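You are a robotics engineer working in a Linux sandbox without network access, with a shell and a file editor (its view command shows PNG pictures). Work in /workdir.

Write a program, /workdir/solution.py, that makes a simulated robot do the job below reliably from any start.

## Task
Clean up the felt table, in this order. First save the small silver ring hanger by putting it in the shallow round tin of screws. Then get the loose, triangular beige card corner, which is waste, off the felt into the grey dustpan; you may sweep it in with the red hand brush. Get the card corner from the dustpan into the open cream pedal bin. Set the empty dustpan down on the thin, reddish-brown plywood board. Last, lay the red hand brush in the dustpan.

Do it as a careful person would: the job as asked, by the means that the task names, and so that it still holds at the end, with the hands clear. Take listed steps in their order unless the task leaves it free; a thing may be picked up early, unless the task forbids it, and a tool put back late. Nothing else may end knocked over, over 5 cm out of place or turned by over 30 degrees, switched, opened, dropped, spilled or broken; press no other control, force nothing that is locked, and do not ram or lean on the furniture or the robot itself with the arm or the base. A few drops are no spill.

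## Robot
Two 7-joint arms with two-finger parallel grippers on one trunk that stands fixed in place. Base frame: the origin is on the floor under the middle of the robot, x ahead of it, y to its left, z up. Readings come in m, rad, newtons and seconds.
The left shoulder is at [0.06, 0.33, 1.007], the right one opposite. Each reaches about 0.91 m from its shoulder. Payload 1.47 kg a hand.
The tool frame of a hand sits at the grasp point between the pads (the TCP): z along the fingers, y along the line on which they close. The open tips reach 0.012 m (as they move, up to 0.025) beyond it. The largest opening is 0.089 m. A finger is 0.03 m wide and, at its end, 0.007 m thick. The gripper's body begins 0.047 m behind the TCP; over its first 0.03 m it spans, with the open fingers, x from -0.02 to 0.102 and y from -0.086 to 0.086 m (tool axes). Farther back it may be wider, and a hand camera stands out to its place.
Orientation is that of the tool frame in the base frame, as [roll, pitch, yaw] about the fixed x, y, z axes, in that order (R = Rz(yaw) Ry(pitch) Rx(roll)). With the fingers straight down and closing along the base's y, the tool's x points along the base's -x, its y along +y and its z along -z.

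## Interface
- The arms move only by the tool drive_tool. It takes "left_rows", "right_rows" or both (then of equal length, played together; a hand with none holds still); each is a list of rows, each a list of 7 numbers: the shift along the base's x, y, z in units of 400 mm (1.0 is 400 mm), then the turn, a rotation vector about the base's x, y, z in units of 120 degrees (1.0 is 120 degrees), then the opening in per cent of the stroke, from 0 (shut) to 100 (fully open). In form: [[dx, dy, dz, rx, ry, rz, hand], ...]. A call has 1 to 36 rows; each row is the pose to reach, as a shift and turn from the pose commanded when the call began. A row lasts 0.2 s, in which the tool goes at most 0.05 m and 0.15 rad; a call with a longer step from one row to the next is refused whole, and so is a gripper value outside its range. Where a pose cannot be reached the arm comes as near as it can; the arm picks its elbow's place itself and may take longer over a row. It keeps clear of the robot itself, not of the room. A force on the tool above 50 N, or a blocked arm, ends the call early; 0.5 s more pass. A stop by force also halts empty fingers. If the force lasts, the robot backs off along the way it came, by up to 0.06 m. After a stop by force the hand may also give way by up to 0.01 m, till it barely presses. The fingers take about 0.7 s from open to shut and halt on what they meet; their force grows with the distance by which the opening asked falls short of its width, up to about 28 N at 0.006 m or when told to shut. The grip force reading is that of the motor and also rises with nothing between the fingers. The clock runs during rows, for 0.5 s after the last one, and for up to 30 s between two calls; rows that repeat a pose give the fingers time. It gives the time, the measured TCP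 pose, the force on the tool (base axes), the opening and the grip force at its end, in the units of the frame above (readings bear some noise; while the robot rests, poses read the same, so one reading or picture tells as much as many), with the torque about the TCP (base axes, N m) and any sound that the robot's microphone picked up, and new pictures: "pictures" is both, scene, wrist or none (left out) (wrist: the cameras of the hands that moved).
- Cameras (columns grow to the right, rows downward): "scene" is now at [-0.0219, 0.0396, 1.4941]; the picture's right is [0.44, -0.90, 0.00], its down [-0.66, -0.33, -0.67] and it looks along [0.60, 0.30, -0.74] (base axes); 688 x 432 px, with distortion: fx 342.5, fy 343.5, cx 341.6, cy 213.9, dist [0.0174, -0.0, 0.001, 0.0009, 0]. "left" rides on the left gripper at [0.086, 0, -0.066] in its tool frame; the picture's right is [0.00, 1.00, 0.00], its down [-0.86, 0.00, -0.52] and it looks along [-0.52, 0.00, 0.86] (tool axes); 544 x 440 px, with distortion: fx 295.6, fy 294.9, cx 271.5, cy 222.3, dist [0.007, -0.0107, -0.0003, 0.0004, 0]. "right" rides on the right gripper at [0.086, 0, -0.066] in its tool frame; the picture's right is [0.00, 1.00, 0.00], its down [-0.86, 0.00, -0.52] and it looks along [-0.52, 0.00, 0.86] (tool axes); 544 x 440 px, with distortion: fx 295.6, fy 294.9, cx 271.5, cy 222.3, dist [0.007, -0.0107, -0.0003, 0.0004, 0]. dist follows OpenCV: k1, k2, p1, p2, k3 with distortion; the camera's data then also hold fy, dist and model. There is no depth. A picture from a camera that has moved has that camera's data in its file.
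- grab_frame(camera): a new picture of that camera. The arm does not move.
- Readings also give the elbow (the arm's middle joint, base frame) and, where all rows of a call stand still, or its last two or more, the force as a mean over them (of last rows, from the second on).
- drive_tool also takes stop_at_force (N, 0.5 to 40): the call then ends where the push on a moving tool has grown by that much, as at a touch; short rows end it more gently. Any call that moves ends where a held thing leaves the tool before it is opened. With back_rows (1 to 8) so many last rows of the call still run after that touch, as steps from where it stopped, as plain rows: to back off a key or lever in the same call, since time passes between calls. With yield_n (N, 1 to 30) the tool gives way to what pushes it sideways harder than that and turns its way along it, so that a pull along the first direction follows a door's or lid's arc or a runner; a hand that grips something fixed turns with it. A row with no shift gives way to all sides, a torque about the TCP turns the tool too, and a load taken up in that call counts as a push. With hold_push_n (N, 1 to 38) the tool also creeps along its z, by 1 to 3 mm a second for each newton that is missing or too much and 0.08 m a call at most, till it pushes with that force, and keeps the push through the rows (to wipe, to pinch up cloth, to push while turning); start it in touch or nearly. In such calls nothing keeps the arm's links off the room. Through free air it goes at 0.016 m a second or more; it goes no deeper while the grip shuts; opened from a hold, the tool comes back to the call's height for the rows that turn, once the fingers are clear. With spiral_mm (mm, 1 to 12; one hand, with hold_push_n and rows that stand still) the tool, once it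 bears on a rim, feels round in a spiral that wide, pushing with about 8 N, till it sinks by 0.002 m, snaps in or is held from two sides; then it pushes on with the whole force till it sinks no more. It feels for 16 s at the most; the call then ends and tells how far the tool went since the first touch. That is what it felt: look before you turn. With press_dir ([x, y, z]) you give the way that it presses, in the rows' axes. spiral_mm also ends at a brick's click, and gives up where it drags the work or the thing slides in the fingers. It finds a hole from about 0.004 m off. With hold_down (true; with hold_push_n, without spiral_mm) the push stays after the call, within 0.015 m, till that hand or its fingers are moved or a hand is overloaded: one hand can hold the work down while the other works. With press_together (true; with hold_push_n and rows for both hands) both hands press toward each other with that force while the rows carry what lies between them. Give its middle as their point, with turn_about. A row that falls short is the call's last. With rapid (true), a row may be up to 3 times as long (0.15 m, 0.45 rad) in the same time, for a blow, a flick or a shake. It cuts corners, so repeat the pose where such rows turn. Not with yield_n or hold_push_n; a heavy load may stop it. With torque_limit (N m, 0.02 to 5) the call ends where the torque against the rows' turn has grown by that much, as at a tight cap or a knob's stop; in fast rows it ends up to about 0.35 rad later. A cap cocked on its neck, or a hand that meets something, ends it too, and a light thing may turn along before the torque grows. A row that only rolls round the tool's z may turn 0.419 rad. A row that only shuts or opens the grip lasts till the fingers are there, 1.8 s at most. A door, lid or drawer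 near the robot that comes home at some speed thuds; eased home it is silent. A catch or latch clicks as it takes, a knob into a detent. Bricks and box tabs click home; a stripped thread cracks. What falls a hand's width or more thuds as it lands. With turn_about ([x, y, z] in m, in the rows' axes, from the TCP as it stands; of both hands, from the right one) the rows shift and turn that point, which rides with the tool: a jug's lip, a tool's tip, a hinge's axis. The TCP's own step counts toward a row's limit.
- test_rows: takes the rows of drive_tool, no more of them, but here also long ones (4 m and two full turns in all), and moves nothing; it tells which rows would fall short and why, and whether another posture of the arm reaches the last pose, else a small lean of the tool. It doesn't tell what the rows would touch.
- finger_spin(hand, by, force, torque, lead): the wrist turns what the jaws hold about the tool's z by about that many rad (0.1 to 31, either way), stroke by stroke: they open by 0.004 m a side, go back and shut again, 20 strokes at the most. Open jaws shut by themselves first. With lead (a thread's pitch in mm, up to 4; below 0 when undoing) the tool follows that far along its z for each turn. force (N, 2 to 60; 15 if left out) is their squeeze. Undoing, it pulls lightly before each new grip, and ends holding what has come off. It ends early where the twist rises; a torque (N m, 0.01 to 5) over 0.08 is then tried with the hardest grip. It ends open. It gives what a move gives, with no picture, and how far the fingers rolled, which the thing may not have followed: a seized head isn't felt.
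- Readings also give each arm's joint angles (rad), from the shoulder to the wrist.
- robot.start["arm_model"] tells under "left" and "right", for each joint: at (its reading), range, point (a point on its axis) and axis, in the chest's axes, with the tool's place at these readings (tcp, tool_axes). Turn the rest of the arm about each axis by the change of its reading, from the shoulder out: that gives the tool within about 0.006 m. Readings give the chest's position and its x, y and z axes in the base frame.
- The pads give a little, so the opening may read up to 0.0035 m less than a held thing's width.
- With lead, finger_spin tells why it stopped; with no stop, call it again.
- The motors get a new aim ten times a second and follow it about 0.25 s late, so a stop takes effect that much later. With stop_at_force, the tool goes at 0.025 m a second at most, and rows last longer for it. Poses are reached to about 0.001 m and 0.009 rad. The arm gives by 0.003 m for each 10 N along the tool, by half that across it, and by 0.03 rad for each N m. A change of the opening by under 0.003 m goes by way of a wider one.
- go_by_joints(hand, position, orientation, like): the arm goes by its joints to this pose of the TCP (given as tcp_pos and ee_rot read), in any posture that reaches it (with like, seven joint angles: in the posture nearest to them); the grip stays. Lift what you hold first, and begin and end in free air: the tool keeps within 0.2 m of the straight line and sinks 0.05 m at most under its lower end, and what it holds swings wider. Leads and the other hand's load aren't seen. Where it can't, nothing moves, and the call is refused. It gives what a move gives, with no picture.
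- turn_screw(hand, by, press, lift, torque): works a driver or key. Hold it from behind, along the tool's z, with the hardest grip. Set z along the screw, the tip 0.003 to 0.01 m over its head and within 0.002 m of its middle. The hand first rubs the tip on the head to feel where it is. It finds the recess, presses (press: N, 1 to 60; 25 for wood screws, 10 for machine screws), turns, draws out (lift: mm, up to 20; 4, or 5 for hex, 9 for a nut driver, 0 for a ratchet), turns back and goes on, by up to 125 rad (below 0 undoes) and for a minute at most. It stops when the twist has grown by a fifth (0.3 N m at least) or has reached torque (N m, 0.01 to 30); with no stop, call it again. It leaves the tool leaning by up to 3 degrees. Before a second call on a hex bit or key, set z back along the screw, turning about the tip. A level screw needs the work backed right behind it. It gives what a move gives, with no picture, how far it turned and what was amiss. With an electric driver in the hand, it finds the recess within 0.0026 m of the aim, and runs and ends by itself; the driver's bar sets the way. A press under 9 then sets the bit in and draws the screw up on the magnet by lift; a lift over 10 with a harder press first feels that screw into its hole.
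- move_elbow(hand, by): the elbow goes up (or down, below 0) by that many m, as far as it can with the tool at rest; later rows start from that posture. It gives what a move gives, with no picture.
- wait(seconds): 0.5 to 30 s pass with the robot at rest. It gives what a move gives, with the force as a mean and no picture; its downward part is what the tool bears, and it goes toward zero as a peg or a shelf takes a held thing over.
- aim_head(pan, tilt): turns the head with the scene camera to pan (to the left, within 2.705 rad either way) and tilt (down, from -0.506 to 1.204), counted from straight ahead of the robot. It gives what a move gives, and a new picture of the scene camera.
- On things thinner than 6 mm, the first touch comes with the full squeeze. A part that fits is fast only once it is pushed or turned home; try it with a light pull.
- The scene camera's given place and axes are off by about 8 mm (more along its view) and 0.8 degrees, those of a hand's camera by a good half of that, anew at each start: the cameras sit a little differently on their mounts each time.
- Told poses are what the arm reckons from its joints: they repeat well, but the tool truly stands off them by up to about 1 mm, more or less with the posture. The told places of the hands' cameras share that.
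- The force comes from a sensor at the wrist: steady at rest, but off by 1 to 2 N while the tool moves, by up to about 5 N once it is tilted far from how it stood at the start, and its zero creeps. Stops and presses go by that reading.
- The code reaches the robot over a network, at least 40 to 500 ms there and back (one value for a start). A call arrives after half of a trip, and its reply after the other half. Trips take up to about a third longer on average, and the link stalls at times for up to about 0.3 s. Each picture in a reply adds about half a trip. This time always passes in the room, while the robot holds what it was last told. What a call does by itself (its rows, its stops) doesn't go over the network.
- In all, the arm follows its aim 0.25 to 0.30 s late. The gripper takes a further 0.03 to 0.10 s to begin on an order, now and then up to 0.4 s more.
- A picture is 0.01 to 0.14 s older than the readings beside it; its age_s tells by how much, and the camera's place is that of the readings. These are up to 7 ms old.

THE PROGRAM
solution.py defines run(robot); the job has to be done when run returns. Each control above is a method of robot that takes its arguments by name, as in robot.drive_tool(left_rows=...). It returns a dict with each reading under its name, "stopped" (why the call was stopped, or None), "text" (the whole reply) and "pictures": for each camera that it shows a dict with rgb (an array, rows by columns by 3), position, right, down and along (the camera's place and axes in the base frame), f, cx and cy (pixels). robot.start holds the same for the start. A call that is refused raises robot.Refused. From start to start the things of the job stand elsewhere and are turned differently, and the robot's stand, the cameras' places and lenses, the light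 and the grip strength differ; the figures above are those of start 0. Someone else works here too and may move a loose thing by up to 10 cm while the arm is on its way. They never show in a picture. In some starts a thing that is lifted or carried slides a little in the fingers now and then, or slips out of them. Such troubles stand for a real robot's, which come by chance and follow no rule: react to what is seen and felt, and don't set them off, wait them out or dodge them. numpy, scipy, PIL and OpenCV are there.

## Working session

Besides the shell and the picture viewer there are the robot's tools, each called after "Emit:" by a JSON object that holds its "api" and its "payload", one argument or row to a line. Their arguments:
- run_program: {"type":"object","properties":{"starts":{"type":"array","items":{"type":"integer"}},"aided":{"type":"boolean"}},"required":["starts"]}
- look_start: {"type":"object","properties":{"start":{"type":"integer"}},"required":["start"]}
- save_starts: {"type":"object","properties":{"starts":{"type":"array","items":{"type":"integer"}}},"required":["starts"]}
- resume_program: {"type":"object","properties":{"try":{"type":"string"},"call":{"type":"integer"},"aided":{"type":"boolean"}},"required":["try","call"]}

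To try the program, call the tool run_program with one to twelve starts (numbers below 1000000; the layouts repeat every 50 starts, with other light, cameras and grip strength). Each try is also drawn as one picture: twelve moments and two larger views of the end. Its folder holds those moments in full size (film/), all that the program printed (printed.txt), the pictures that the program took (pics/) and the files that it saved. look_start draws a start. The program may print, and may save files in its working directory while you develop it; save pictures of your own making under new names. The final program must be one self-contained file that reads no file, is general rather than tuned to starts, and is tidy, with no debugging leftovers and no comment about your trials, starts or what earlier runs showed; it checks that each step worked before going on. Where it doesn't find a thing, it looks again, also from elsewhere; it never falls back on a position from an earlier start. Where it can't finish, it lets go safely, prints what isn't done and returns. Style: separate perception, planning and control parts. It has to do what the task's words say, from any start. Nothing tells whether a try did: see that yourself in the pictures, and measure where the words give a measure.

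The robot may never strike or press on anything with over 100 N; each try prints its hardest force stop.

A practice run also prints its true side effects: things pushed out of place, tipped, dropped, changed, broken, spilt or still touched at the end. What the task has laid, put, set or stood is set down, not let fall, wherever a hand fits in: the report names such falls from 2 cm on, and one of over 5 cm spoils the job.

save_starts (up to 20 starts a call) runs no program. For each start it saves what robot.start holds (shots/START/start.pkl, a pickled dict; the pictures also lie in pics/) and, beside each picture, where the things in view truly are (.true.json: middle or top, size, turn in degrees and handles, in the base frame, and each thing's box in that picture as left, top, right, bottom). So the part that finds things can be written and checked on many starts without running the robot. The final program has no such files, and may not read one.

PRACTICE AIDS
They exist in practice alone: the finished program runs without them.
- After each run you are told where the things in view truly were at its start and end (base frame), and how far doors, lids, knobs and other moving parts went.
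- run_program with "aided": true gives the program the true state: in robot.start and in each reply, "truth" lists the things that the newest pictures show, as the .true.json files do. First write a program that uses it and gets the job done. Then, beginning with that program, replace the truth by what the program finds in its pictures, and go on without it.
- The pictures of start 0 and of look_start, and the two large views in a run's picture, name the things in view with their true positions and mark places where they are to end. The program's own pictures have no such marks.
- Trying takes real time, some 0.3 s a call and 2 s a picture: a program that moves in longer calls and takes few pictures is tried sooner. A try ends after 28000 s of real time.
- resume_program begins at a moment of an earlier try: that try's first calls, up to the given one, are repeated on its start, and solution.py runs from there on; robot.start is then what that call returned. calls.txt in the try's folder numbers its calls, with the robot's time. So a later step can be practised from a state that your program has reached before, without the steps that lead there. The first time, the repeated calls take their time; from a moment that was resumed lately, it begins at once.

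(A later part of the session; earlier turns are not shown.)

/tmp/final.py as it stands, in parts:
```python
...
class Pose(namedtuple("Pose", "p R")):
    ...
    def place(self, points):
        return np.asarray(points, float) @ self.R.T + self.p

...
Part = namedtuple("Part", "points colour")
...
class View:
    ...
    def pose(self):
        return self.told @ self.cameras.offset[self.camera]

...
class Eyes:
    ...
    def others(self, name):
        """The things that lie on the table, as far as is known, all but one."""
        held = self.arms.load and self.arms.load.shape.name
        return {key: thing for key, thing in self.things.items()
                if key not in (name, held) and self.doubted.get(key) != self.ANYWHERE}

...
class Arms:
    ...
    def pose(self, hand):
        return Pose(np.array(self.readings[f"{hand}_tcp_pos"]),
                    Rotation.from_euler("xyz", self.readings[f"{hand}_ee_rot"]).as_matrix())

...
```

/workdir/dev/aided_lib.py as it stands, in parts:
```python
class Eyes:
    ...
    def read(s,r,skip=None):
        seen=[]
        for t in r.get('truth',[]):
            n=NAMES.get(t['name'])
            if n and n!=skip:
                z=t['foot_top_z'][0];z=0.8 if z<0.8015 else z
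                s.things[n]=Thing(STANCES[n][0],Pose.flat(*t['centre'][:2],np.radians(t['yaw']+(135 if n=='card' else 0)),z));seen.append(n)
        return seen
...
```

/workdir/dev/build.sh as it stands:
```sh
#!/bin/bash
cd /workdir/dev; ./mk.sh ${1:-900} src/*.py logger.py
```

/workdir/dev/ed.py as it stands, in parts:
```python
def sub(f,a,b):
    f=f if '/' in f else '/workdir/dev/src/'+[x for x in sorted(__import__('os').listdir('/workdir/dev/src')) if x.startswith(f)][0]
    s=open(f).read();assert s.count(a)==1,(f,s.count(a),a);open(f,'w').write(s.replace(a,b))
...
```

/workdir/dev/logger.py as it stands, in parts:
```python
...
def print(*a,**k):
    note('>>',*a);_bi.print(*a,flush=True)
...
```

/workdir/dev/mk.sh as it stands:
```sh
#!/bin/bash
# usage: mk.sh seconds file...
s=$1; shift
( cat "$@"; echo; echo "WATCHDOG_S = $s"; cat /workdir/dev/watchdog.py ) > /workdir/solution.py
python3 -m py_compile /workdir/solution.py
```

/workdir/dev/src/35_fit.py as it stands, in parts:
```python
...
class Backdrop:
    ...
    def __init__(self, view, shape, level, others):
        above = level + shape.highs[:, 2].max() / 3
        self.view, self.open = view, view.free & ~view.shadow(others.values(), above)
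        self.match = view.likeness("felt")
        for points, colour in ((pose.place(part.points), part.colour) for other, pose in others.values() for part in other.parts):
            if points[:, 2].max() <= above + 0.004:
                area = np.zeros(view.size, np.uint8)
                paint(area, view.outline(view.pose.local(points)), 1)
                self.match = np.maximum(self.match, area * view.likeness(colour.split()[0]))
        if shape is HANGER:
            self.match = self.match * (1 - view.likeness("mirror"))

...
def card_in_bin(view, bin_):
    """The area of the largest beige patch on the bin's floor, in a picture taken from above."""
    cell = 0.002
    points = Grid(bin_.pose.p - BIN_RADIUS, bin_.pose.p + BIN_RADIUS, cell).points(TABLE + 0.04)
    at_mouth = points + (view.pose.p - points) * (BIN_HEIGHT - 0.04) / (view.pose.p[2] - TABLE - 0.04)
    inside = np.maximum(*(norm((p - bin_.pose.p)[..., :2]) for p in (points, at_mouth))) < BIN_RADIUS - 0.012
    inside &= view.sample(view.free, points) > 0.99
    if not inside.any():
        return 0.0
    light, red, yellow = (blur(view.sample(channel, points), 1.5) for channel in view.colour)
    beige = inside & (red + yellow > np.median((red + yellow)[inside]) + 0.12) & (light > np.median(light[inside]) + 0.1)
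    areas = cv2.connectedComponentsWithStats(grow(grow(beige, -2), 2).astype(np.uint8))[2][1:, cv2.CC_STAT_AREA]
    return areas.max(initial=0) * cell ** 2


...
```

```bash
cd /workdir; cat dev/src/60_control.py
```

```text
# ======================================================================================
# Control
# ======================================================================================

LIGHT_SQUEEZE = 0.0025


class Mishap(Trouble):
    """Something went otherwise than planned; the step can be tried again."""


class NoWay(Mishap):
    """An arm cannot be brought into a posture."""


class Knock(Mishap):
    """An arm has met something on its way."""


class NoHold(Mishap):
    """A thing could not be taken; something may be in the way."""


class OutOfReach(Mishap):
    """The load has to be set down and taken anew."""


class Arms:
    """Gives the robot its orders, and keeps its readings, the working hand and what that holds."""

    def __init__(self, robot):
        self.robot, self.readings = robot, dict(robot.start)
        self.opening = {hand: self.width(hand) for hand in HANDS}
        self.hand, self.load = None, None

    def call(self, control, **arguments):
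        reply = getattr(self.robot, control)(**arguments)
        self.readings.update(reply)
        return reply

    def joints(self, hand):
        return np.array(self.readings[f"{hand}_joint angles"])

    def pose(self, hand):
        return Pose(np.array(self.readings[f"{hand}_tcp_pos"]),
                    Rotation.from_euler("xyz", self.readings[f"{hand}_ee_rot"]).as_matrix())

    def width(self, hand):
        return self.readings[f"{hand}_gripper_width"]

    def balls(self):
        """Centres and radii of balls round both arms as they stand."""
        arms = [arm_balls(hand, self.joints(hand), hand_balls(self.width(hand))) for hand in HANDS]
        return np.vstack([arm[0] for arm in arms]), np.concatenate([arm[1] for arm in arms])

    def carried(self):
        return [Thing(self.load.shape, self.pose(self.hand) @ self.load.pose)] if self.load else []

    def play(self, hand, rows, **options):
        """Play rows of (shift, turn, opening); True if nothing stopped them."""
        scaled = [[*(shift / 0.4), *(spin / np.radians(120)), min(100.0, 100 * opening / FULL_OPENING)]
                  for shift, spin, opening in rows]
        return not self.call("drive_tool", **{f"{hand}_rows": scaled}, pictures="none", **options)["stopped"]

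    def drive(self, hand, corners, step=0.022, **options):
        """Take the tool along straight lines through some poses; True if nothing stopped it."""
        poses = polyline([self.pose(hand), *corners], step, 0.09)[1:]
        for first in range(0, len(poses), 36):
            start = self.pose(hand)
            rows = [(pose.p - start.p, start.turn_to(pose), self.opening[hand]) for pose in poses[first:first + 36]]
            if not self.play(hand, rows, **options):
                return False
        return True

    def set_opening(self, hand, opening, steps=1):
        openings = np.linspace(self.width(hand), opening, steps + 1)[1:]
        self.opening[hand] = opening
        self.play(hand, [(np.zeros(3), np.zeros(3), max(value, 0.0)) for value in openings])

    def grips(self):
        """Whether the working hand holds anything; a slack grip is tightened to make sure."""
        if self.opening[self.hand] > 0 and self.readings[f"{self.hand}_gripper_force"] < 4:
            self.set_opening(self.hand, 0.0, steps=2)
        return self.width(self.hand) > 0.0012

    def go(self, hand, joints):
        """Move by the joints; False if the robot finds no way there."""
        pose = tool_pose(hand, joints)
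        try:
            reply = self.call("go_by_joints", hand=hand, position=pose.p.tolist(), like=joints.tolist(),
                              orientation=Rotation.from_matrix(pose.R).as_euler("xyz").tolist())
        except self.robot.Refused:
            return False
        if reply["stopped"] and "left the tool" not in reply["stopped"]:
            raise Knock("the arm has met something")
        return True

    def match_elbow(self, hand, joints):
        """Bring the elbow to the height that it has in a posture."""
        rise = link_frames(hand, joints)[2][0][2] - link_frames(hand, self.joints(hand))[2][0][2]
        if abs(rise) > 0.005:
            self.call("move_elbow", hand=hand, by=float(rise))


class Mover:
    """Takes the arms from one posture to another, round everything that is in the way."""

    JOINT_STEP = 0.5

    def __init__(self, arms, eyes):
        self.arms, self.eyes = arms, eyes
        self.shunned, self.barred, self.rng = [], [], np.random.default_rng(0)
        self.trails = {hand: [] for hand in HANDS}

    def planner(self):
        joints = {hand: self.arms.joints(hand) for hand in HANDS}
        return Planner(self.eyes.obstacles(), self.eyes.walls, self.eyes.front, joints, self.shunned, self.barred)

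    def room(self, hand):
        load = self.arms.load if hand == self.arms.hand else None
        return self.planner().room(hand, self.arms.width(hand) + (0.02 if load else 0), load)

    def travel(self, hand, goal):
        margin = TRAVEL_MARGIN
        for _ in range(8):
            trail = self.trails[hand] + [self.arms.joints(hand)]
            path = Router(self.room(hand), trail, goal, margin, self.barred, self.rng).path()
            if path is None:
                margin /= 2
                if margin < 0.005:
                    break
                continue
            stray = self.pass_through(hand, path)
            if stray is None:
                return
            self.barred.append((hand, stray))
            if np.allclose(stray, goal):
                raise NoWay("the arm does not take a posture")
        self.barred.append((hand, goal))
        raise NoWay("no free way for the arm")

    def pass_through(self, hand, path):
        """Follow a path in short steps; gives the first posture that the arm did not take, if any."""
        for a, b in zip([self.arms.joints(hand), *path], path):
            for step in np.linspace(a, b, int(abs(b - a).max() / self.JOINT_STEP) + 2)[1:]:
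                if not self.step_to(hand, step):
                    return step
                self.check_load()
                meant, taken = arm_balls(hand, np.array([step, self.arms.joints(hand)]), PALM_BALLS)[0]
                if norm(meant - taken).max() > 0.025 and not np.allclose(step, path[-1]):
                    return step
        return None

    def step_to(self, hand, joints):
        """One move by the joints; after a knock the arm goes back, and does not try that posture again."""
        before = self.arms.joints(hand)
        self.trails[hand].append(before)
        try:
            return self.arms.go(hand, joints)
        except Knock:
            self.barred.append((hand, joints))
            self.arms.go(hand, before)
            raise

    def use(self, hand):
        """Make a hand the working one, with the other arm out of its way."""
        if hand != self.arms.hand:
            self.rest(other_hand(hand))
            self.arms.hand = hand

    def rest(self, hand, places=DRAWN_IN):
        self.travel(hand, self.planner().rest(hand, places))

    def check_load(self):
        if self.arms.load and not self.arms.grips():
            (shape, pose), self.arms.load = self.arms.carried()[0], None
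            self.eyes.expect(shape, pose)
            raise Mishap(f"the {shape.name} slipped out of the fingers")

    def view_from_above(self, point, distance):
        """A hand camera's picture of a point; None if no hand gets there."""
        first = self.arms.hand or "left"
        hands = [first] if self.arms.load else [first, other_hand(first)]
        found = self.planner().vantage(point, distance, hands, self.arms.load)
        if not found:
            return None
        hand, joints = found
        with suppress(NoWay):
            self.use(hand)
            if not self.arms.load:
                self.arms.set_opening(hand, FULL_OPENING)
            self.travel(hand, joints)
            return self.eyes.from_hand(hand)
        return None


class Handler(Mover):
    """Takes things and sets them down, looking again at every stage."""

    def line_is_free(self, room, line, taking):
        """Whether the arm, as it stands, can take the tool along a line."""
        corners = [self.arms.pose(room.hand), *line]
        clearance = room.along(self.arms.joints(room.hand)[None], polyline(corners, 0.03))[0][0]
        return clearance > -2 * GRAZE and room.tool_fits(polyline(corners, 0.015)[::-1], taking, 2 * GRAZE)

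    def approach(self, visit, load, opening, aim, taking):
        """Go to just short of the inner end of a line, and shift the line twice to where the aim tells."""
        hand, line = self.arms.hand, visit.line
        self.travel(hand, visit.entry)
        if not self.line_is_free(self.planner().room(hand, opening, load), line, taking):
            self.arms.match_elbow(hand, visit.entry)
        try:
            for hovering in (False, True):
                line = moved_line(line, aim())
                room = self.planner().room(hand, opening, load)
                if not self.line_is_free(room, line[-1:] if hovering else line[1:], taking):
                    raise Mishap("the way down is not free")
                if not hovering and not self.arms.drive(hand, hover_line(line, not taking)[1:], stop_at_force=8):
                    self.check_load()
                    raise NoHold("the hand met something")
        except Mishap:
            self.leave(line)
            raise
        return line

    def leave(self, line):
        """Back out along a line from wherever the tool stands on it."""
        here = self.arms.pose(self.arms.hand)
        way = hover_line(line, bool(self.arms.load))[::-1]
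        self.arms.drive(self.arms.hand, [pose for pose in way[:-1] if pose.p[2] > here.p[2] + 0.002] + way[-1:])
        self.check_load()

    def close_in(self, end, force):
        """Go the last short way, and stop at a touch; a touch well short of the end has to be felt twice."""
        hand = self.arms.hand
        for _ in range(2):
            self.arms.drive(hand, [self.arms.pose(hand).toward(end, 0.2), end], stop_at_force=force)
            if norm(self.arms.pose(hand).p - end.p) < 0.015:
                return

    def sighted(self, name):
        """A thing as the working hand's camera sees it now."""
        if not self.eyes.check(self.arms.hand, name):
            raise Mishap(f"the {name} is not where it was")
        return self.eyes.things[name]

    def take(self, plan):
        """Pick up a thing as planned."""
        hand, shape, grasp, load = plan.hand, plan.shape, plan.grasp, plan.grasp.load

        def aim():
            thing = self.sighted(shape.name)
            if thing.shape is not shape:
                raise Mishap(f"the {shape.name} lies on another side")
            return thing.pose @ grasp.pose

        self.shunned.append((hand, plan.pick.line[-1]))
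        self.use(hand)
        self.arms.set_opening(hand, grasp.opening)
        line = self.approach(plan.pick, load, grasp.opening, aim, True)
        self.close_in(line[-1], 4)
        if norm(self.arms.pose(hand).p - line[-1].p) < 0.004:
            shut = grasp.width - LIGHT_SQUEEZE if shape is HANGER else 0.0
            self.arms.set_opening(hand, shut, steps=2 + int(60 * grasp.opening))
            if self.arms.grips() and 0.3 * grasp.width < self.arms.width(hand) < grasp.width + 0.016:
                self.arms.load = load
                self.leave(line)
                self.shunned.pop()
                return
            self.arms.set_opening(hand, grasp.opening)
        self.leave(line)
        raise NoHold(f"the fingers did not get hold of the {shape.name}")

    def put(self, goals, touch, target=None):
        """Take the load to the best of some goals and let go of it; they go along with a named target."""
        hand, load = self.arms.hand, self.arms.load
        found = self.planner().best_goal(self.room(hand), goals, self.arms.joints(hand)[None], np.zeros(1))
        if not found:
            raise OutOfReach(f"the {load.shape.name} cannot be brought to its place like this")
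        visit = found[3]
        end = visit.line[-1]
        on_target = target and self.eyes.things[target].pose.inverse() @ end
        self.shunned.append((hand, end))
        line = self.approach(visit, load, self.arms.width(hand) + 0.02,
                             lambda: self.sighted(target).pose @ on_target if target else end, False)
        self.shunned.pop()
        self.close_in(line[-1].raised(-0.006 if touch else 0), touch or 3)
        if self.arms.grips():
            self.let_go()
        self.leave(line)

    def put_straight_down(self):
        """Lower the load till it touches whatever is beneath, and let go of it."""
        start = self.arms.pose(self.arms.hand)
        self.close_in(start.raised(TABLE - start.p[2]), 4)
        self.let_go()
        self.arms.drive(self.arms.hand, [start])

    def let_go(self):
        (shape, pose), width = self.arms.carried()[0], self.arms.width(self.arms.hand)
        self.arms.load = None
        self.arms.set_opening(self.arms.hand, width + np.clip(width, 0.015, 0.02), steps=3)
        self.eyes.expect(shape, pose)


def moved_line(line, end):
    """A line shifted and turned to a new end; a large change is a mishap."""
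    if norm(end.p - line[-1].p) > 0.035 or norm(line[-1].turn_to(end)) > 0.6:
        raise Mishap("something has moved")
    return [Pose(pose.p + end.p - line[-1].p, end.R) for pose in line]
```

```bash
cd /workdir; cat dev/src/70_job.py
```

```text
# ======================================================================================
# The job
# ======================================================================================

# touch: the force at which the thing counts as set down; 0 where it is let go in a vessel.
Step = namedtuple("Step", "name target goals touch words")
STEPS = [
    Step("hanger", "tin", goals_in_tin, 0, "put the hanger in the screw tin"),
    Step("card", "dustpan", card_goals_in_pan, 3, "get the card corner into the dustpan"),
    Step("card", "bin", goals_in_bin, 0, "get the card corner from the dustpan into the bin"),
    Step("dustpan", "board", goals_on_board, 6, "set the dustpan down on the board"),
    Step("brush", "dustpan", brush_goals_in_pan, 6, "lay the brush in the dustpan"),
]
VESSEL = {step.name: step.target for step in STEPS if not step.touch}


def lies_on(thing, base):
    """Whether the card or the brush lies in the dustpan, or the dustpan's body on the board."""
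    if thing.shape is PAN:
        foot = thing.pose.place(box(*PAN_BODY.T.ravel(), 0, 0))
        return all(covers(base, -BOARD_HALF - 0.015, BOARD_HALF + 0.015, point) for point in foot)
    if thing.shape.name == "card":
        return covers(base, PAN_BODY[0] + 0.015, PAN_BODY[1] - 0.015, middle_of(thing))
    head = thing.pose.place(thing.shape.parts[-1].points)
    return (covers(base, (-0.03, -0.09), (0.125, 0.09), middle_of(thing))
            and all(covers(base, PAN_BODY[0] - 0.015, PAN_BODY[1] + 0.015, point) for point in head))


class Job:
    """Always works on the first step whose result does not stand."""

    MISHAPS = 18
    LOOKS = 14
    RELAY_ABOVE = 4.0
    HAND_ROOM = 0.1

    def __init__(self, robot):
        self.arms = Arms(robot)
        self.eyes = Eyes(self.arms)
        self.handler = Handler(self.arms, self.eyes)
        self.taken_from, self.mishaps = {}, 0
        self.stowed, self.set_down = set(), set()

    def survey(self):
        """Find the things with the head; the arm that hides the bin's lid is then swung aside for it."""
        eyes = self.eyes
        views = eyes.start_views()
        for angle in (-0.45, 0.2, 0.85):
            views.append(eyes.from_head(0.6 * heading(angle) + TABLE * UP))
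        eyes.find_all(views)
        place = eyes.whereabouts("bin")[0]
        with suppress(Mishap):
            self.handler.use("left" if place[1] > 0 else "right")
            self.handler.rest(self.arms.hand, SWUNG_ACROSS)
        eyes.find_all(views + [eyes.from_head(place + BIN_HEIGHT * UP)])
        if "bin" not in eyes.things:
            raise Trouble("the bin is not in sight")
        eyes.lid_seen = True

    def may_be_stowed(self, name):
        if name not in VESSEL or name not in self.taken_from:
            return False
        middle, reach = self.eyes.whereabouts(name)
        return norm(self.eyes.things[VESSEL[name]].pose.p - middle) < reach

    def views_of(self, name):
        """Ever new pictures of where a thing may be, the likeliest places first."""
        eyes, cells = self.eyes, self.eyes.CELLS.points(TABLE)
        middle, reach = eyes.whereabouts(name)
        radius = STANCES[name][0].radius
        if self.arms.hand:
            yield eyes.from_hand(self.arms.hand)
        yield eyes.from_head(middle)
        if self.arms.load and self.arms.load.shape.radius > 0.1:
            self.park()
        if self.may_be_stowed(name):
            vessel = eyes.things[VESSEL[name]]
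            yield self.handler.view_from_above(vessel.pose.p + 0.02 * UP, 0.2 + vessel.shape.highs[0, 2])
        unseen = eyes.table_cells() & (norm(cells - middle) < reach - radius)
        for _ in range(2 if name in self.set_down and self.may_be_stowed(name) else self.LOOKS):
            if not unseen.any():
                return
            blind = unseen & eyes.blind_spots()
            likely = cells[blind if blind.any() else unseen]
            nearest = likely[norm(likely - middle).argmin()]
            spot = likely[norm(likely - nearest) < 0.14].mean(0)
            unseen &= norm(cells - nearest) > 0.06
            view = self.handler.view_from_above(spot, np.clip(12 * radius, 0.26, 0.48))
            if view:
                yield view
                unseen &= ~eyes.shows(view, 25 * radius, eyes.others(name))

    def search(self, name):
        """Look for a thing about its last place; True if it is seen there or in its vessel."""
        views = []
        for view in filter(None, self.views_of(name)):
            views = views[-1:] + [view]
            self.eyes.review([view], but=name)
            if name in VESSEL and name not in self.taken_from:
                self.locate("dustpan")
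            inside = self.may_be_stowed(name) and self.eyes.sees_inside(VESSEL[name], view)
            if not (inside and name in self.set_down) and self.eyes.find(name, views):
                return True
            if inside:
                self.stow(name)
                return True
        return False

    def stow(self, name):
        self.stowed.add(name)
        del self.eyes.things[name]

    def locate(self, name):
        """Make sure where a thing is. One let go in its vessel and not seen outside counts as inside."""
        if name in self.stowed or self.eyes.knows(name) or name in self.eyes.things and self.search(name):
            return
        if name in self.set_down and self.may_be_stowed(name):
            self.stow(name)
            return
        if self.make_room(name, 0.06) and self.search(name):
            return
        self.eyes.doubted[name] = self.eyes.ANYWHERE
        if not self.search(name):
            raise Trouble(f"the {name} is not to be found")

    def stands(self, step):
        """Whether the result of a step stands, as far as is known."""
        things, name = self.eyes.things, step.name
        if name in self.stowed or not step.touch or not {name, step.target} <= things.keys():
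            return name in self.stowed
        return name in self.set_down | {"card"} and lies_on(things[name], things[step.target])

    def next_step(self):
        for step in STEPS:
            if not self.arms.load:
                self.locate(step.name)
            if not self.arms.load and step.name not in self.stowed:
                self.locate(step.target)
            if not self.stands(step):
                return step
        return None

    def bare_felt(self):
        return self.eyes.bare & self.eyes.table_cells(self.HAND_ROOM)

    def spots_for(self, near, shape):
        return goals_on_felt(shape, self.eyes.CELLS, self.bare_felt(), near)

    def look_round(self, point):
        """See from well above whether anything near a point has moved."""
        view = self.handler.view_from_above(point, 0.45)
        if view:
            self.eyes.review([view])

    def make_room(self, name, gap):
        """Move the dustpan aside if it is within a gap of a small thing on the felt; True if that is done."""
        thing, pan = self.eyes.things.get(name), self.eyes.things.get("dustpan")
        if self.arms.load or not (name in VESSEL and thing and pan) or thing.pose.p[2] > TABLE:
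            return False
        if gap_to(pan.pose, middle_of(thing)) > gap:
            return False
        cells = self.eyes.CELLS
        vacated = PAN.distance(pan.pose.local(cells.points(TABLE + 0.03))) < 0.04
        spots = goals_clear_of(pan.pose, middle_of(thing), cells, self.bare_felt() | vacated)
        plan = self.handler.planner().transfer(pan, lambda shape: spots)
        if plan:
            self.take(plan)
            self.handler.put([plan.goal], 3)
            self.locate("dustpan")
        return bool(plan)

    def take(self, plan):
        name = plan.shape.name
        if name in VESSEL:
            self.set_down.discard(name)
        self.handler.take(plan)
        self.set_down.discard(name)
        self.taken_from[name] = self.eyes.things[name]

    def park(self):
        """Set the load down where it was taken or, if that is a tight place, rather on bare felt."""
        held = self.arms.carried()[0]
        before = self.taken_from[held.shape.name]
        roomy = self.eyes.table_cells(1.5 * self.HAND_ROOM)[self.eyes.CELLS.index(middle_of(before))]
        goals = [Goal(before.pose, -1.0 if roomy else 2.0)] * (before.shape is held.shape)
        self.handler.put(by_cost(goals + self.spots_for(middle_of(held), held.shape)), 3)

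    def fetch(self, step):
        """Pick up the thing of a step; where no one grasp will do, first move it to a better place."""
        thing, planner = self.eyes.things[step.name], self.handler.planner()
        goals = partial(step.goals, self.eyes.things[step.target])
        spots = partial(self.spots_for, middle_of(thing))
        plan = planner.transfer(thing, goals)
        cost = plan.cost if plan else 3 * self.RELAY_ABOVE
        relay = cost > self.RELAY_ABOVE and step.target != "bin" and planner.relay(thing, goals, spots, cost)
        if not (relay or plan) and self.make_room(step.name, 0.08):
            return
        try:
            if not (relay or plan):
                raise NoHold(f"no hand can take the {step.name} to the {step.target}")
            self.take(relay or plan)
        except NoHold:
            self.look_round(middle_of(thing))
            raise
        if relay:
            self.handler.put([relay.goal], 3)

    def work_on(self, step):
        """Bring a step one move nearer to its end."""
        load = self.arms.load
        if not load:
            if not self.make_room(step.name, 0.035):
                self.fetch(step)
        elif load.shape.name != step.name:
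            self.park()
        elif not self.eyes.knows(step.target):
            self.locate(step.target)
        else:
            try:
                self.handler.put(step.goals(self.eyes.things[step.target], load.shape), step.touch, step.target)
                self.set_down.add(step.name)
            except OutOfReach:
                self.park()
                raise

    def stand_back(self):
        """Draw the working arm in, and take a last look."""
        with suppress(Mishap):
            self.handler.rest(self.arms.hand)
        self.eyes.review([self.eyes.from_head(self.eyes.things["board"].pose.p)])

    def recover(self, mishap):
        """Count a mishap; after a knock, see whether the bin still stands where it did."""
        self.mishaps += self.MISHAPS / 3 if isinstance(mishap, Knock) else 1
        if self.mishaps >= self.MISHAPS:
            raise Trouble(f"{mishap}, and too much has gone wrong")
        print(f"Trying again: {mishap}.")
        if isinstance(mishap, Knock):
            self.eyes.review([self.eyes.from_head(middle_of(self.eyes.things["bin"]))])

    def do(self):
        self.survey()
        checked = False
        for _ in range(4 * self.MISHAPS):
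            try:
                step = self.next_step()
                if step:
                    checked = False
                    self.work_on(step)
                elif checked:
                    return
                else:
                    self.stand_back()
                    checked = True
            except Mishap as mishap:
                self.recover(mishap)
        raise Trouble("the results do not last")

    def give_up(self):
        """Set down whatever is held, and tell what is left to do."""
        for set_down in (self.park, self.park, self.handler.put_straight_down):
            with suppress(Exception):
                if self.arms.load:
                    set_down()
        for step in STEPS:
            if not self.stands(step):
                print(f"Not done: {step.words}.")


def run(robot):
    job = Job(robot)
    try:
        job.do()
        print("The table is cleaned up.")
    except Exception as trouble:  # Whatever it is, nothing may be left hanging in the fingers.
        print(f"Stopping: {trouble}.")
        job.give_up()
```

```bash
cd /workdir/dev; cat ed.py | head -20; python3 - <<'E'
from ed import *
sub('35','''        for points, colour in ((pose.place(part.points), part.colour) for other, pose in others.values() for part in other.parts):
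            if points[:, 2].max() <= above + 0.004:
''','''        parts = [Part(pose.place(part.points), part.colour) for other, pose in others.values() for part in other.parts]
        for points, colour in parts:
            if points[:, 2].max() <= above + 0.004:
''')
sub('35','''    beige = inside & (red + yellow > np.median((red + yellow)[inside]) + 0.12) & (light > np.median(light[inside]) + 0.1)
''','''    warmth = red + yellow
    beige = inside & (warmth > np.median(warmth[inside]) + 0.12) & (light > np.median(light[inside]) + 0.1)
''')
E
cd ..; awk 'length>120{print FILENAME":"FNR": "length}' dev/src/*.py; cat dev/src/*.py | python3 -c "
import sys,re
s=sys.stdin.read()
print([s[m.start()-40:m.end()+10] for m in re.finditer(r'\n{4,}',s)][:5])
print([ (s[m.start()-30:m.end()]) for m in re.finditer(r'[^\n]\n\n# =====+\n# ',s)])"; dev/build.sh 1200
```

```text
def sub(f,a,b):
    f=f if '/' in f else '/workdir/dev/src/'+[x for x in sorted(__import__('os').listdir('/workdir/dev/src')) if x.startswith(f)][0]
    s=open(f).read();assert s.count(a)==1,(f,s.count(a),a);open(f,'w').write(s.replace(a,b))
def between(f,a,b,new):
    "replace from the start of a up to (not including) b; b None: to the end"
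    f=f if '/' in f else '/workdir/dev/src/'+[x for x in sorted(__import__('os').listdir('/workdir/dev/src')) if x.startswith(f)][0]
    s=open(f).read();assert s.count(a)==1,(f,s.count(a),a);i=s.index(a);j=len(s) if b is None else s.index(b,i+1);open(f,'w').write(s[:i]+new+s[j:])
[')))\n        return np.concatenate(parts)\n\n\n\n# ========']
['"board": [BOARD], "bin": [BIN]}\n\n# ======================================================================================\n# ', 'e_cells() & ~self.seen, -1), 1)\n\n# ======================================================================================\n# ']
```

Emit:
{"api": "run_program", "payload": {
  "starts": [261,262,263,266,269,270,271,272,273,274,275,277],
  "aided": true
}}

```text
start 261: the program ran to its end; ended at 229 s after 132 calls; force stops 0; side effects: none; picture: runs/046_start261/film.png
truly, at the start (base frame, m): picture hanger middle [0.489, 0.33, 0.807], turned 0.0 degrees; screw tin middle [0.536, -0.042, 0.807], turned -56.0 degrees; card corner middle [0.304, -0.009, 0.813], turned 136.0 degrees; dustpan middle [0.37, 0.238, 0.832], turned -90.0 degrees; pedal bin middle [0.364, 0.638, 0.972], turned -9.0 degrees; plywood backing board middle [0.7, 0.3, 0.802], turned -90.0 degrees; hand brush middle [0.781, 0.62, 0.839], turned -34.0 degrees
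truly, at the end (base frame, m): picture hanger middle [0.543, -0.043, 0.813], turned -41.0 degrees; screw tin middle [0.536, -0.042, 0.807], turned -56.0 degrees; dustpan middle [0.699, 0.3, 0.836], turned 90.0 degrees; pedal bin middle [0.364, 0.638, 0.972], turned -9.0 degrees; plywood backing board middle [0.7, 0.3, 0.802], turned -90.0 degrees; hand brush middle [0.679, 0.349, 0.847], turned 44.0 degrees; pedal bin lid middle [0.387, 0.784, 1.274], turned to 94.0 degrees (shut 0.0, open 94.0); pedal middle [0.341, 0.49, 0.839], turned to -0.0 degrees (shut 0.0, open 6.0)
truly, parts that move: pedal turns from 0 (shut) to 6 (open) degrees: -0 at the start, -0 to -0 on the way, -0 at the end; stapler base turns from 170 (shut) to 0 (open) degrees: 0.2 at the start, 0.2 to 0.2 on the way, 0.2 at the end; stapler handle turns from 0 (shut) to 8 (open) degrees: -0 at the start, -0 to -0 on the way, -0 at the end; pedal bin lid turns from 0 (shut) to 94 (open) degrees: 94 at the start, 94 to 94 on the way, 94 at the end
Trying again: something has moved.
The table is cleaned up.

start 262: the program ran to its end; ended at 263 s after 140 calls; force stops 0; side effects: none; picture: runs/046_start262/film.png
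truly, at the start (base frame, m): picture hanger middle [0.489, 0.33, 0.807], turned 0.0 degrees; screw tin middle [0.549, -0.031, 0.807], turned -49.0 degrees; card corner middle [0.367, -0.136, 0.813], turned 28.0 degrees; dustpan middle [0.37, 0.238, 0.832], turned -90.0 degrees; pedal bin middle [0.321, 0.584, 0.972], turned -73.0 degrees; plywood backing board middle [0.7, 0.3, 0.802], turned -90.0 degrees; hand brush middle [0.719, 0.613, 0.839], turned 2.0 degrees
truly, at the end (base frame, m): screw tin middle [0.549, -0.031, 0.807], turned -49.0 degrees; dustpan middle [0.698, 0.299, 0.836], turned 91.0 degrees; pedal bin middle [0.321, 0.584, 0.972], turned -73.0 degrees; plywood backing board middle [0.7, 0.3, 0.802], turned -90.0 degrees; hand brush middle [0.684, 0.317, 0.846], turned 45.0 degrees; pedal bin lid middle [0.462, 0.628, 1.274], turned to 94.0 degrees (shut 0.0, open 94.0); pedal middle [0.178, 0.539, 0.839], turned to -0.0 degrees (shut 0.0, open 6.0)
truly, parts that move: stapler base turns from 170 (shut) to 0 (open) degrees: 0.2 at the start, 0.2 to 0.2 on the way, 0.2 at the end; pedal turns from 0 (shut) to 6 (open) degrees: -0 at the start, -0 to -0 on the way, -0 at the end; pedal bin lid turns from 0 (shut) to 94 (open) degrees: 94 at the start, 94 to 94 on the way, 94 at the end; stapler handle turns from 0 (shut) to 8 (open) degrees: -0 at the start, -0 to -0 on the way, -0 at the end
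The table is cleaned up.

start 263: the program ran to its end; ended at 278 s after 137 calls; force stops 0; side effects: none; picture: runs/046_start263/film.png
truly, at the start (base frame, m): picture hanger middle [0.489, 0.28, 0.807], turned 0.0 degrees; screw tin middle [0.555, -0.143, 0.807], turned -58.0 degrees; card corner middle [0.305, -0.044, 0.813], turned -38.0 degrees; dustpan middle [0.37, 0.187, 0.832], turned -90.0 degrees; pedal bin middle [0.34, 0.51, 0.972], turned 0.0 degrees; plywood backing board middle [0.756, 0.259, 0.802], turned 15.0 degrees; hand brush middle [0.627, 0.49, 0.839], turned -6.0 degrees
truly, at the end (base frame, m): picture hanger middle [0.562, -0.149, 0.813], turned -52.0 degrees; screw tin middle [0.555, -0.143, 0.807], turned -58.0 degrees; dustpan middle [0.753, 0.258, 0.836], turned -165.0 degrees; pedal bin middle [0.34, 0.51, 0.972], turned 0.0 degrees; plywood backing board middle [0.756, 0.259, 0.802], turned 15.0 degrees; hand brush middle [0.741, 0.237, 0.846], turned 149.0 degrees; pedal bin lid middle [0.34, 0.658, 1.274], turned to 94.0 degrees (shut 0.0, open 94.0); pedal middle [0.34, 0.36, 0.839], turned to -0.0 degrees (shut 0.0, open 6.0)
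truly, parts that move: pedal turns from 0 (shut) to 6 (open) degrees: -0 at the start, -0 to -0 on the way, -0 at the end; stapler handle turns from 0 (shut) to 8 (open) degrees: -0 at the start, -0 to -0 on the way, -0 at the end; pedal bin lid turns from 0 (shut) to 94 (open) degrees: 94 at the start, 94 to 94 on the way, 94 at the end; stapler base turns from 170 (shut) to 0 (open) degrees: 0.1 at the start, 0.1 to 0.1 on the way, 0.1 at the end
The table is cleaned up.

start 266: the program ran to its end; ended at 227 s after 130 calls; force stops 0; side effects: none; picture: runs/046_start266/film.png
truly, at the start (base frame, m): picture hanger middle [0.489, 0.28, 0.807], turned 0.0 degrees; screw tin middle [0.509, -0.139, 0.807], turned -85.0 degrees; card corner middle [0.406, -0.14, 0.813], turned 14.0 degrees; dustpan middle [0.37, 0.188, 0.832], turned -90.0 degrees; pedal bin middle [0.398, 0.565, 0.972], turned 78.0 degrees; plywood backing board middle [0.7, 0.25, 0.802], turned -90.0 degrees; hand brush middle [0.818, 0.587, 0.839], turned -57.0 degrees; pedal bin lid middle [0.253, 0.595, 1.274], turned to 94.0 degrees (shut 0.0, open 94.0)
truly, at the end (base frame, m): picture hanger middle [0.515, -0.137, 0.812], turned -62.0 degrees; screw tin middle [0.509, -0.139, 0.807], turned -85.0 degrees; dustpan middle [0.697, 0.25, 0.836], turned 91.0 degrees; pedal bin middle [0.398, 0.565, 0.972], turned 78.0 degrees; plywood backing board middle [0.7, 0.25, 0.802], turned -90.0 degrees; hand brush middle [0.75, 0.289, 0.847], turned 165.0 degrees; pedal bin lid middle [0.253, 0.595, 1.274], turned to 94.0 degrees (shut 0.0, open 94.0)
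truly, parts that move: pedal bin lid turns from 0 (shut) to 94 (open) degrees: 94 at the start, 94 to 94 on the way, 94 at the end; pedal turns from 0 (shut) to 6 (open) degrees: -0 at the start, -0 to -0 on the way, -0 at the end; stapler base turns from 170 (shut) to 0 (open) degrees: 0.2 at the start, 0.2 to 0.2 on the way, 0.2 at the end; stapler handle turns from 0 (shut) to 8 (open) degrees: -0 at the start, -0 to -0 on the way, -0 at the end
The table is cleaned up.

start 269: the program ran to its end; ended at 240 s after 131 calls; force stops 0; side effects: none; picture: runs/046_start269/film.png
truly, at the start (base frame, m): picture hanger middle [0.539, 0.33, 0.807], turned 0.0 degrees; screw tin middle [0.499, -0.002, 0.807], turned 90.0 degrees; card corner middle [0.294, -0.045, 0.813], turned -149.0 degrees; dustpan middle [0.42, 0.238, 0.832], turned -90.0 degrees; pedal bin middle [0.323, 0.633, 0.972], turned 87.0 degrees; plywood backing board middle [0.75, 0.3, 0.802], turned -90.0 degrees; hand brush middle [0.682, 0.527, 0.839], turned 179.0 degrees; pedal bin lid middle [0.175, 0.641, 1.274], turned to 94.0 degrees (shut 0.0, open 94.0)
truly, at the end (base frame, m): picture hanger middle [0.507, -0.002, 0.813], turned -32.0 degrees; screw tin middle [0.499, -0.002, 0.807], turned 90.0 degrees; dustpan middle [0.748, 0.299, 0.836], turned 91.0 degrees; pedal bin middle [0.323, 0.633, 0.972], turned 87.0 degrees; plywood backing board middle [0.75, 0.3, 0.802], turned -90.0 degrees; hand brush middle [0.765, 0.32, 0.846], turned 136.0 degrees
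truly, parts that move: pedal bin lid turns from 0 (shut) to 94 (open) degrees: 94 at the start, 94 to 94 on the way, 94 at the end; pedal turns from 0 (shut) to 6 (open) degrees: -0 at the start, -0 to -0 on the way, -0 at the end; stapler base turns from 170 (shut) to 0 (open) degrees: 0.2 at the start, 0.2 to 0.2 on the way, 0.2 at the end; stapler handle turns from 0 (shut) to 8 (open) degrees: -0 at the start, -0 to -0 on the way, -0 at the end
The table is cleaned up.

start 270: the program ran to its end; ended at 287 s after 148 calls; force stops 0; side effects: none; picture: runs/046_start270/film.png
truly, at the start (base frame, m): picture hanger middle [0.489, 0.28, 0.807], turned 0.0 degrees; screw tin middle [0.541, -0.061, 0.807], turned 125.0 degrees; card corner middle [0.369, -0.226, 0.813], turned -81.0 degrees; dustpan middle [0.37, 0.188, 0.832], turned -90.0 degrees; pedal bin middle [0.283, 0.567, 0.972], turned 87.0 degrees; plywood backing board middle [0.7, 0.25, 0.802], turned -90.0 degrees; hand brush middle [0.673, 0.553, 0.839], turned -167.0 degrees; pedal bin lid middle [0.135, 0.576, 1.274], turned to 94.0 degrees (shut 0.0, open 94.0)
truly, at the end (base frame, m): picture hanger middle [0.543, -0.059, 0.811], turned -26.0 degrees; screw tin middle [0.541, -0.061, 0.807], turned 125.0 degrees; dustpan middle [0.696, 0.251, 0.836], turned 91.0 degrees; pedal bin middle [0.283, 0.567, 0.972], turned 86.0 degrees; plywood backing board middle [0.7, 0.25, 0.802], turned -90.0 degrees; hand brush middle [0.676, 0.267, 0.846], turned 45.0 degrees; pedal bin lid middle [0.135, 0.576, 1.274], turned to 94.0 degrees (shut 0.0, open 94.0); pedal middle [0.433, 0.558, 0.839], turned to -0.0 degrees (shut 0.0, open 6.0)
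truly, parts that move: pedal bin lid turns from 0 (shut) to 94 (open) degrees: 94 at the start, 94 to 94 on the way, 94 at the end; pedal turns from 0 (shut) to 6 (open) degrees: -0 at the start, -0 to -0 on the way, -0 at the end; stapler base turns from 170 (shut) to 0 (open) degrees: 0.2 at the start, 0.2 to 0.2 on the way, 0.2 at the end; stapler handle turns from 0 (shut) to 8 (open) degrees: -0 at the start, -0 to -0 on the way, -0 at the end
The table is cleaned up.

start 271: the program ran to its end; ended at 338 s after 174 calls; force stops 0; side effects: none; picture: runs/046_start271/film.png
truly, at the start (base frame, m): picture hanger middle [0.489, 0.23, 0.807], turned 0.0 degrees; screw tin middle [0.479, -0.107, 0.807], turned -10.0 degrees; card corner middle [0.24, -0.15, 0.813], turned -143.0 degrees; dustpan middle [0.37, 0.138, 0.832], turned -90.0 degrees; pedal bin middle [0.383, 0.499, 0.972], turned -5.0 degrees; plywood backing board middle [0.7, 0.2, 0.802], turned -90.0 degrees; hand brush middle [0.752, 0.488, 0.839], turned 25.0 degrees
truly, at the end (base frame, m): picture hanger middle [0.478, -0.101, 0.813], turned -1.0 degrees; screw tin middle [0.479, -0.107, 0.807], turned -10.0 degrees; dustpan middle [0.698, 0.2, 0.836], turned 90.0 degrees; pedal bin middle [0.383, 0.499, 0.972], turned -5.0 degrees; plywood backing board middle [0.7, 0.2, 0.802], turned -90.0 degrees; hand brush middle [0.685, 0.218, 0.846], turned 46.0 degrees; pedal bin lid middle [0.395, 0.646, 1.274], turned to 94.0 degrees (shut 0.0, open 94.0)
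truly, parts that move: pedal turns from 0 (shut) to 6 (open) degrees: -0 at the start, -0 to -0 on the way, -0 at the end; stapler base turns from 170 (shut) to 0 (open) degrees: 0.2 at the start, 0.2 to 0.2 on the way, 0.2 at the end; stapler handle turns from 0 (shut) to 8 (open) degrees: -0 at the start, -0 to -0 on the way, -0 at the end; pedal bin lid turns from 0 (shut) to 94 (open) degrees: 94 at the start, 94 to 94 on the way, 94 at the end
Trying again: the way down is not free.
Trying again: the way down is not free.
Trying again: the brush is not where it was.
The table is cleaned up.

start 272: the program ran to its end; ended at 288 s after 143 calls; force stops 0; side effects: none; picture: runs/046_start272/film.png
truly, at the start (base frame, m): picture hanger middle [0.489, 0.28, 0.807], turned 0.0 degrees; screw tin middle [0.502, -0.105, 0.807], turned 14.0 degrees; card corner middle [0.42, -0.3, 0.813], turned -59.0 degrees; dustpan middle [0.37, 0.188, 0.832], turned -90.0 degrees; pedal bin middle [0.357, 0.573, 0.972], turned 89.0 degrees; plywood backing board middle [0.76, 0.237, 0.802], turned -173.0 degrees; hand brush middle [0.787, 0.556, 0.839], turned 43.0 degrees; pedal bin lid middle [0.209, 0.577, 1.274], turned to 94.0 degrees (shut 0.0, open 94.0)
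truly, at the end (base frame, m): picture hanger middle [0.504, -0.1, 0.811], turned -48.0 degrees; screw tin middle [0.502, -0.105, 0.807], turned 14.0 degrees; dustpan middle [0.756, 0.236, 0.836], turned -172.0 degrees; pedal bin middle [0.357, 0.573, 0.972], turned 89.0 degrees; plywood backing board middle [0.76, 0.237, 0.802], turned -173.0 degrees; hand brush middle [0.717, 0.273, 0.846], turned -97.0 degrees; pedal bin lid middle [0.209, 0.577, 1.274], turned to 94.0 degrees (shut 0.0, open 94.0)
truly, parts that move: pedal bin lid turns from 0 (shut) to 94 (open) degrees: 94 at the start, 94 to 94 on the way, 94 at the end; pedal turns from 0 (shut) to 6 (open) degrees: -0 at the start, -0 to -0 on the way, -0 at the end; stapler base turns from 170 (shut) to 0 (open) degrees: 0.2 at the start, 0.2 to 0.2 on the way, 0.2 at the end; stapler handle turns from 0 (shut) to 8 (open) degrees: -0 at the start, -0 to -0 on the way, -0 at the end
Trying again: something has moved.
The table is cleaned up.

start 273: the program ran to its end; ended at 278 s after 141 calls; force stops 0; side effects: none; picture: runs/046_start273/film.png
truly, at the start (base frame, m): picture hanger middle [0.489, 0.38, 0.807], turned 0.0 degrees; screw tin middle [0.467, 0.044, 0.807], turned -111.0 degrees; card corner middle [0.337, -0.116, 0.813], turned -98.0 degrees; dustpan middle [0.37, 0.288, 0.832], turned -90.0 degrees; pedal bin middle [0.283, 0.662, 0.972], turned -168.0 degrees; plywood backing board middle [0.7, 0.35, 0.802], turned -90.0 degrees; hand brush middle [0.801, 0.689, 0.839], turned -69.0 degrees; pedal bin lid middle [0.313, 0.517, 1.274], turned to 94.0 degrees (shut 0.0, open 94.0)
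truly, at the end (base frame, m): picture hanger middle [0.476, 0.045, 0.813], turned -35.0 degrees; screw tin middle [0.467, 0.044, 0.807], turned -111.0 degrees; dustpan middle [0.693, 0.348, 0.836], turned 91.0 degrees; pedal bin middle [0.283, 0.662, 0.972], turned -168.0 degrees; plywood backing board middle [0.7, 0.35, 0.802], turned -90.0 degrees; hand brush middle [0.706, 0.37, 0.846], turned 136.0 degrees; pedal bin lid middle [0.313, 0.517, 1.274], turned to 94.0 degrees (shut 0.0, open 94.0)
truly, parts that move: pedal bin lid turns from 0 (shut) to 94 (open) degrees: 94 at the start, 94 to 94 on the way, 94 at the end; stapler base turns from 170 (shut) to 0 (open) degrees: 0.2 at the start, 0.2 to 0.2 on the way, 0.2 at the end; stapler handle turns from 0 (shut) to 8 (open) degrees: -0 at the start, -0 to -0 on the way, -0 at the end; pedal turns from 0 (shut) to 6 (open) degrees: -0 at the start, -0 to -0 on the way, -0 at the end
The table is cleaned up.

start 274: the program ran to its end; ended at 248 s after 140 calls; force stops 0; side effects: none; picture: runs/046_start274/film.png
truly, at the start (base frame, m): picture hanger middle [0.539, 0.33, 0.807], turned 0.0 degrees; screw tin middle [0.545, -0.106, 0.807], turned -69.0 degrees; card corner middle [0.402, -0.234, 0.813], turned 179.0 degrees; dustpan middle [0.42, 0.238, 0.832], turned -90.0 degrees; pedal bin middle [0.321, 0.604, 0.972], turned 91.0 degrees; plywood backing board middle [0.75, 0.3, 0.802], turned -90.0 degrees; hand brush middle [0.668, 0.6, 0.839], turned -151.0 degrees; pedal bin lid middle [0.173, 0.602, 1.274], turned to 94.0 degrees (shut 0.0, open 94.0)
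truly, at the end (base frame, m): picture hanger middle [0.549, -0.104, 0.813], turned -60.0 degrees; screw tin middle [0.545, -0.106, 0.807], turned -69.0 degrees; dustpan middle [0.746, 0.301, 0.836], turned 91.0 degrees; pedal bin middle [0.321, 0.604, 0.972], turned 91.0 degrees; plywood backing board middle [0.75, 0.3, 0.802], turned -90.0 degrees; hand brush middle [0.762, 0.319, 0.846], turned 134.0 degrees; pedal bin lid middle [0.173, 0.602, 1.274], turned to 94.0 degrees (shut 0.0, open 94.0)
truly, parts that move: pedal bin lid turns from 0 (shut) to 94 (open) degrees: 94 at the start, 94 to 94 on the way, 94 at the end; pedal turns from 0 (shut) to 6 (open) degrees: -0 at the start, -0 to -0 on the way, -0 at the end; stapler base turns from 170 (shut) to 0 (open) degrees: 0.2 at the start, 0.2 to 0.2 on the way, 0.2 at the end; stapler handle turns from 0 (shut) to 8 (open) degrees: -0 at the start, -0 to -0 on the way, -0 at the end
The table is cleaned up.

start 275: the program ran to its end; ended at 269 s after 152 calls; force stops 0; side effects: none; picture: runs/046_start275/film.png
truly, at the start (base frame, m): picture hanger middle [0.489, 0.28, 0.807], turned 0.0 degrees; screw tin middle [0.546, -0.163, 0.807], turned 5.0 degrees; card corner middle [0.278, -0.228, 0.813], turned 7.0 degrees; dustpan middle [0.37, 0.188, 0.832], turned -90.0 degrees; pedal bin middle [0.283, 0.531, 0.972], turned 91.0 degrees; plywood backing board middle [0.7, 0.25, 0.802], turned -90.0 degrees; hand brush middle [0.682, 0.583, 0.839], turned 137.0 degrees; pedal bin lid middle [0.135, 0.529, 1.274], turned to 94.0 degrees (shut 0.0, open 94.0)
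truly, at the end (base frame, m): picture hanger middle [0.556, -0.158, 0.813], turned 6.0 degrees; screw tin middle [0.546, -0.163, 0.807], turned 5.0 degrees; dustpan middle [0.697, 0.249, 0.836], turned 90.0 degrees; pedal bin middle [0.283, 0.531, 0.972], turned 91.0 degrees; plywood backing board middle [0.7, 0.25, 0.802], turned -90.0 degrees; hand brush middle [0.714, 0.267, 0.846], turned 136.0 degrees; pedal bin lid middle [0.135, 0.529, 1.274], turned to 94.0 degrees (shut 0.0, open 94.0)
truly, parts that move: pedal bin lid turns from 0 (shut) to 94 (open) degrees: 94 at the start, 94 to 94 on the way, 94 at the end; pedal turns from 0 (shut) to 6 (open) degrees: -0 at the start, -0 to -0 on the way, -0 at the end; stapler handle turns from 0 (shut) to 8 (open) degrees: -0 at the start, -0 to -0 on the way, -0 at the end; stapler base turns from 170 (shut) to 0 (open) degrees: 0.2 at the start, 0.2 to 0.2 on the way, 0.2 at the end
The table is cleaned up.

start 277: the program ran to its end; ended at 247 s after 136 calls; force stops 0; side effects: none; picture: runs/046_start277/film.png
truly, at the start (base frame, m): picture hanger middle [0.489, 0.48, 0.807], turned 0.0 degrees; screw tin middle [0.479, 0.075, 0.807], turned -117.0 degrees; card corner middle [0.214, -0.147, 0.813], turned -161.0 degrees; dustpan middle [0.37, 0.388, 0.832], turned -90.0 degrees; pedal bin middle [0.371, 0.769, 0.972], turned 106.0 degrees; plywood backing board middle [0.7, 0.45, 0.802], turned -90.0 degrees; hand brush middle [0.692, 0.837, 0.839], turned -24.0 degrees
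truly, at the end (base frame, m): screw tin middle [0.479, 0.075, 0.807], turned -117.0 degrees; dustpan middle [0.697, 0.447, 0.836], turned 90.0 degrees; pedal bin middle [0.371, 0.769, 0.972], turned 106.0 degrees; plywood backing board middle [0.7, 0.45, 0.802], turned -90.0 degrees; hand brush middle [0.666, 0.498, 0.847], turned 28.0 degrees; pedal bin lid middle [0.229, 0.727, 1.274], turned to 94.0 degrees (shut 0.0, open 94.0)
truly, parts that move: stapler handle turns from 0 (shut) to 8 (open) degrees: -0 at the start, -0 to -0 on the way, -0 at the end; pedal turns from 0 (shut) to 6 (open) degrees: -0 at the start, -0 to -0 on the way, -0 at the end; stapler base turns from 170 (shut) to 0 (open) degrees: 0.2 at the start, 0.2 to 0.2 on the way, 0.2 at the end; pedal bin lid turns from 0 (shut) to 94 (open) degrees: 94 at the start, 94 to 94 on the way, 94 at the end
Trying again: the way down is not free.
The table is cleaned up.
```

```bash
cd /workdir; timeout 200 python3 dev/verdict.py 046 2>&1 | cut -c1-200 | head -14; grep -h -i "hardest" runs/046_*/printed.txt | head -3; tail -c 1500 runs/046_start271/log.txt | cut -c1-200 | head -5; grep -n -i "mishap\|Trying\|not " runs/046_start271/log.txt | cut -c1-200 | head
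```

```text
046_start261 hang(5 5 z13 y15 t50) card(49 36 z37 y137 t180) dust(-0 -1 z36 y-180 t0) brus(49 20 z47 y-46 t2)
046_start262 hang(6 3 z13 y-11 t50) card(-13 -71 z27 y163 t90) dust(1 -2 z36 y-179 t0) brus(18 14 z46 y-46 t1)
046_start263 hang(9 3 z13 y6 t50) card(35 -4 z37 y-36 t0) dust(-3 -0 z36 y-180 t0) brus(17 17 z46 y-46 t0)
046_start266 hang(-1 6 z12 y23 t16) card(1 4 z37 y99 t0) dust(-0 -3 z36 y-179 t0) brus(38 -54 z47 y74 t1)
046_start269 hang(0 -8 z13 y-122 t50) card(-11 -4 z37 y-98 t0) dust(1 -2 z36 y-179 t0) brus(21 -17 z46 y45 t1)
046_start270 hang(0 -3 z11 y-151 t2) card(16 -52 z37 y-108 t0) dust(-1 -4 z36 y-179 t0) brus(16 20 z46 y-46 t1)
046_start271 hang(-2 6 z13 y9 t22) card(15 -24 z37 y-60 t0) dust(-0 -2 z36 y-180 t0) brus(18 13 z46 y-44 t1)
046_start272 hang(3 4 z11 y-62 t2) card(-64 48 z37 y-133 t180) dust(4 1 z36 y1 t0) brus(33 -42 z46 y75 t1)
046_start273 hang(-4 8 z13 y76 t50) card(-16 -50 z37 y-166 t0) dust(2 -7 z36 y-179 t0) brus(22 -13 z46 y45 t1)
046_start274 hang(-0 4 z13 y9 t23) card(-50 -20 z51 y171 t90) dust(-1 -4 z36 y-179 t0) brus(18 -16 z46 y43 t1)
046_start275 hang(10 4 z13 y1 t50) card(-11 -15 z37 y103 t0) dust(1 -3 z36 y-180 t0) brus(18 -17 z46 y46 t1)
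046_start277 hang(-5 7 z13 y83 t50) card(83 -40 z37 y-6 t180) dust(3 -3 z36 y-180 t0) brus(51 31 z47 y-62 t1)
0.016]]
===== put brush dustpan
160  312.5 go_by l p[0.798 0.359 0.996] w0.0359 g28 F[-0.4  0.6 -2.2]  [brush (0.741, 0.319, 0.972, 36.0, 1) rel[-0.072 -0.    -0.015]]
161  313.9 go_by l p[0.739 0.273 0.982] w0.0359 g28 F[ 0.   0.3 -2.7]  [brush (0.689, 0.224, 0.959, 45.0, 1) rel[-0.072 -0.    -0.015]]
162    0.0 grab_ left
82:>> Trying again: the way down is not free.
98:>> Trying again: the way down is not free.
222:>> Trying again: the brush is not where it was.
```

```bash
cd /workdir; python3 - <<'E'
import glob
fs=sorted(glob.glob('dev/src/*.py'))
for i,f in enumerate(fs):
    s=open(f).read().strip('\n')+'\n'
    open(f,'w').write(('\n\n' if i else '')+s)
E
cat dev/src/*.py > solution.py; python3 - <<'E'
import re,ast
s=open('/workdir/solution.py').read();ast.parse(s)
print(len(s.splitlines()),len(re.findall(r'\n{4,}',s)),len(re.findall(r'[^\n]\n\n# =====+\n# ',s)),max(map(len,s.splitlines())))
print(re.findall(r'open\(|truth|pickle|debug|import os|time\.',s))
E
cp solution.py dev/final_v1.py; md5sum solution.py
```

```text
2453 0 0 120
[]
1d2aee268ee4557fcf991ce8270ea567  solution.py
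```

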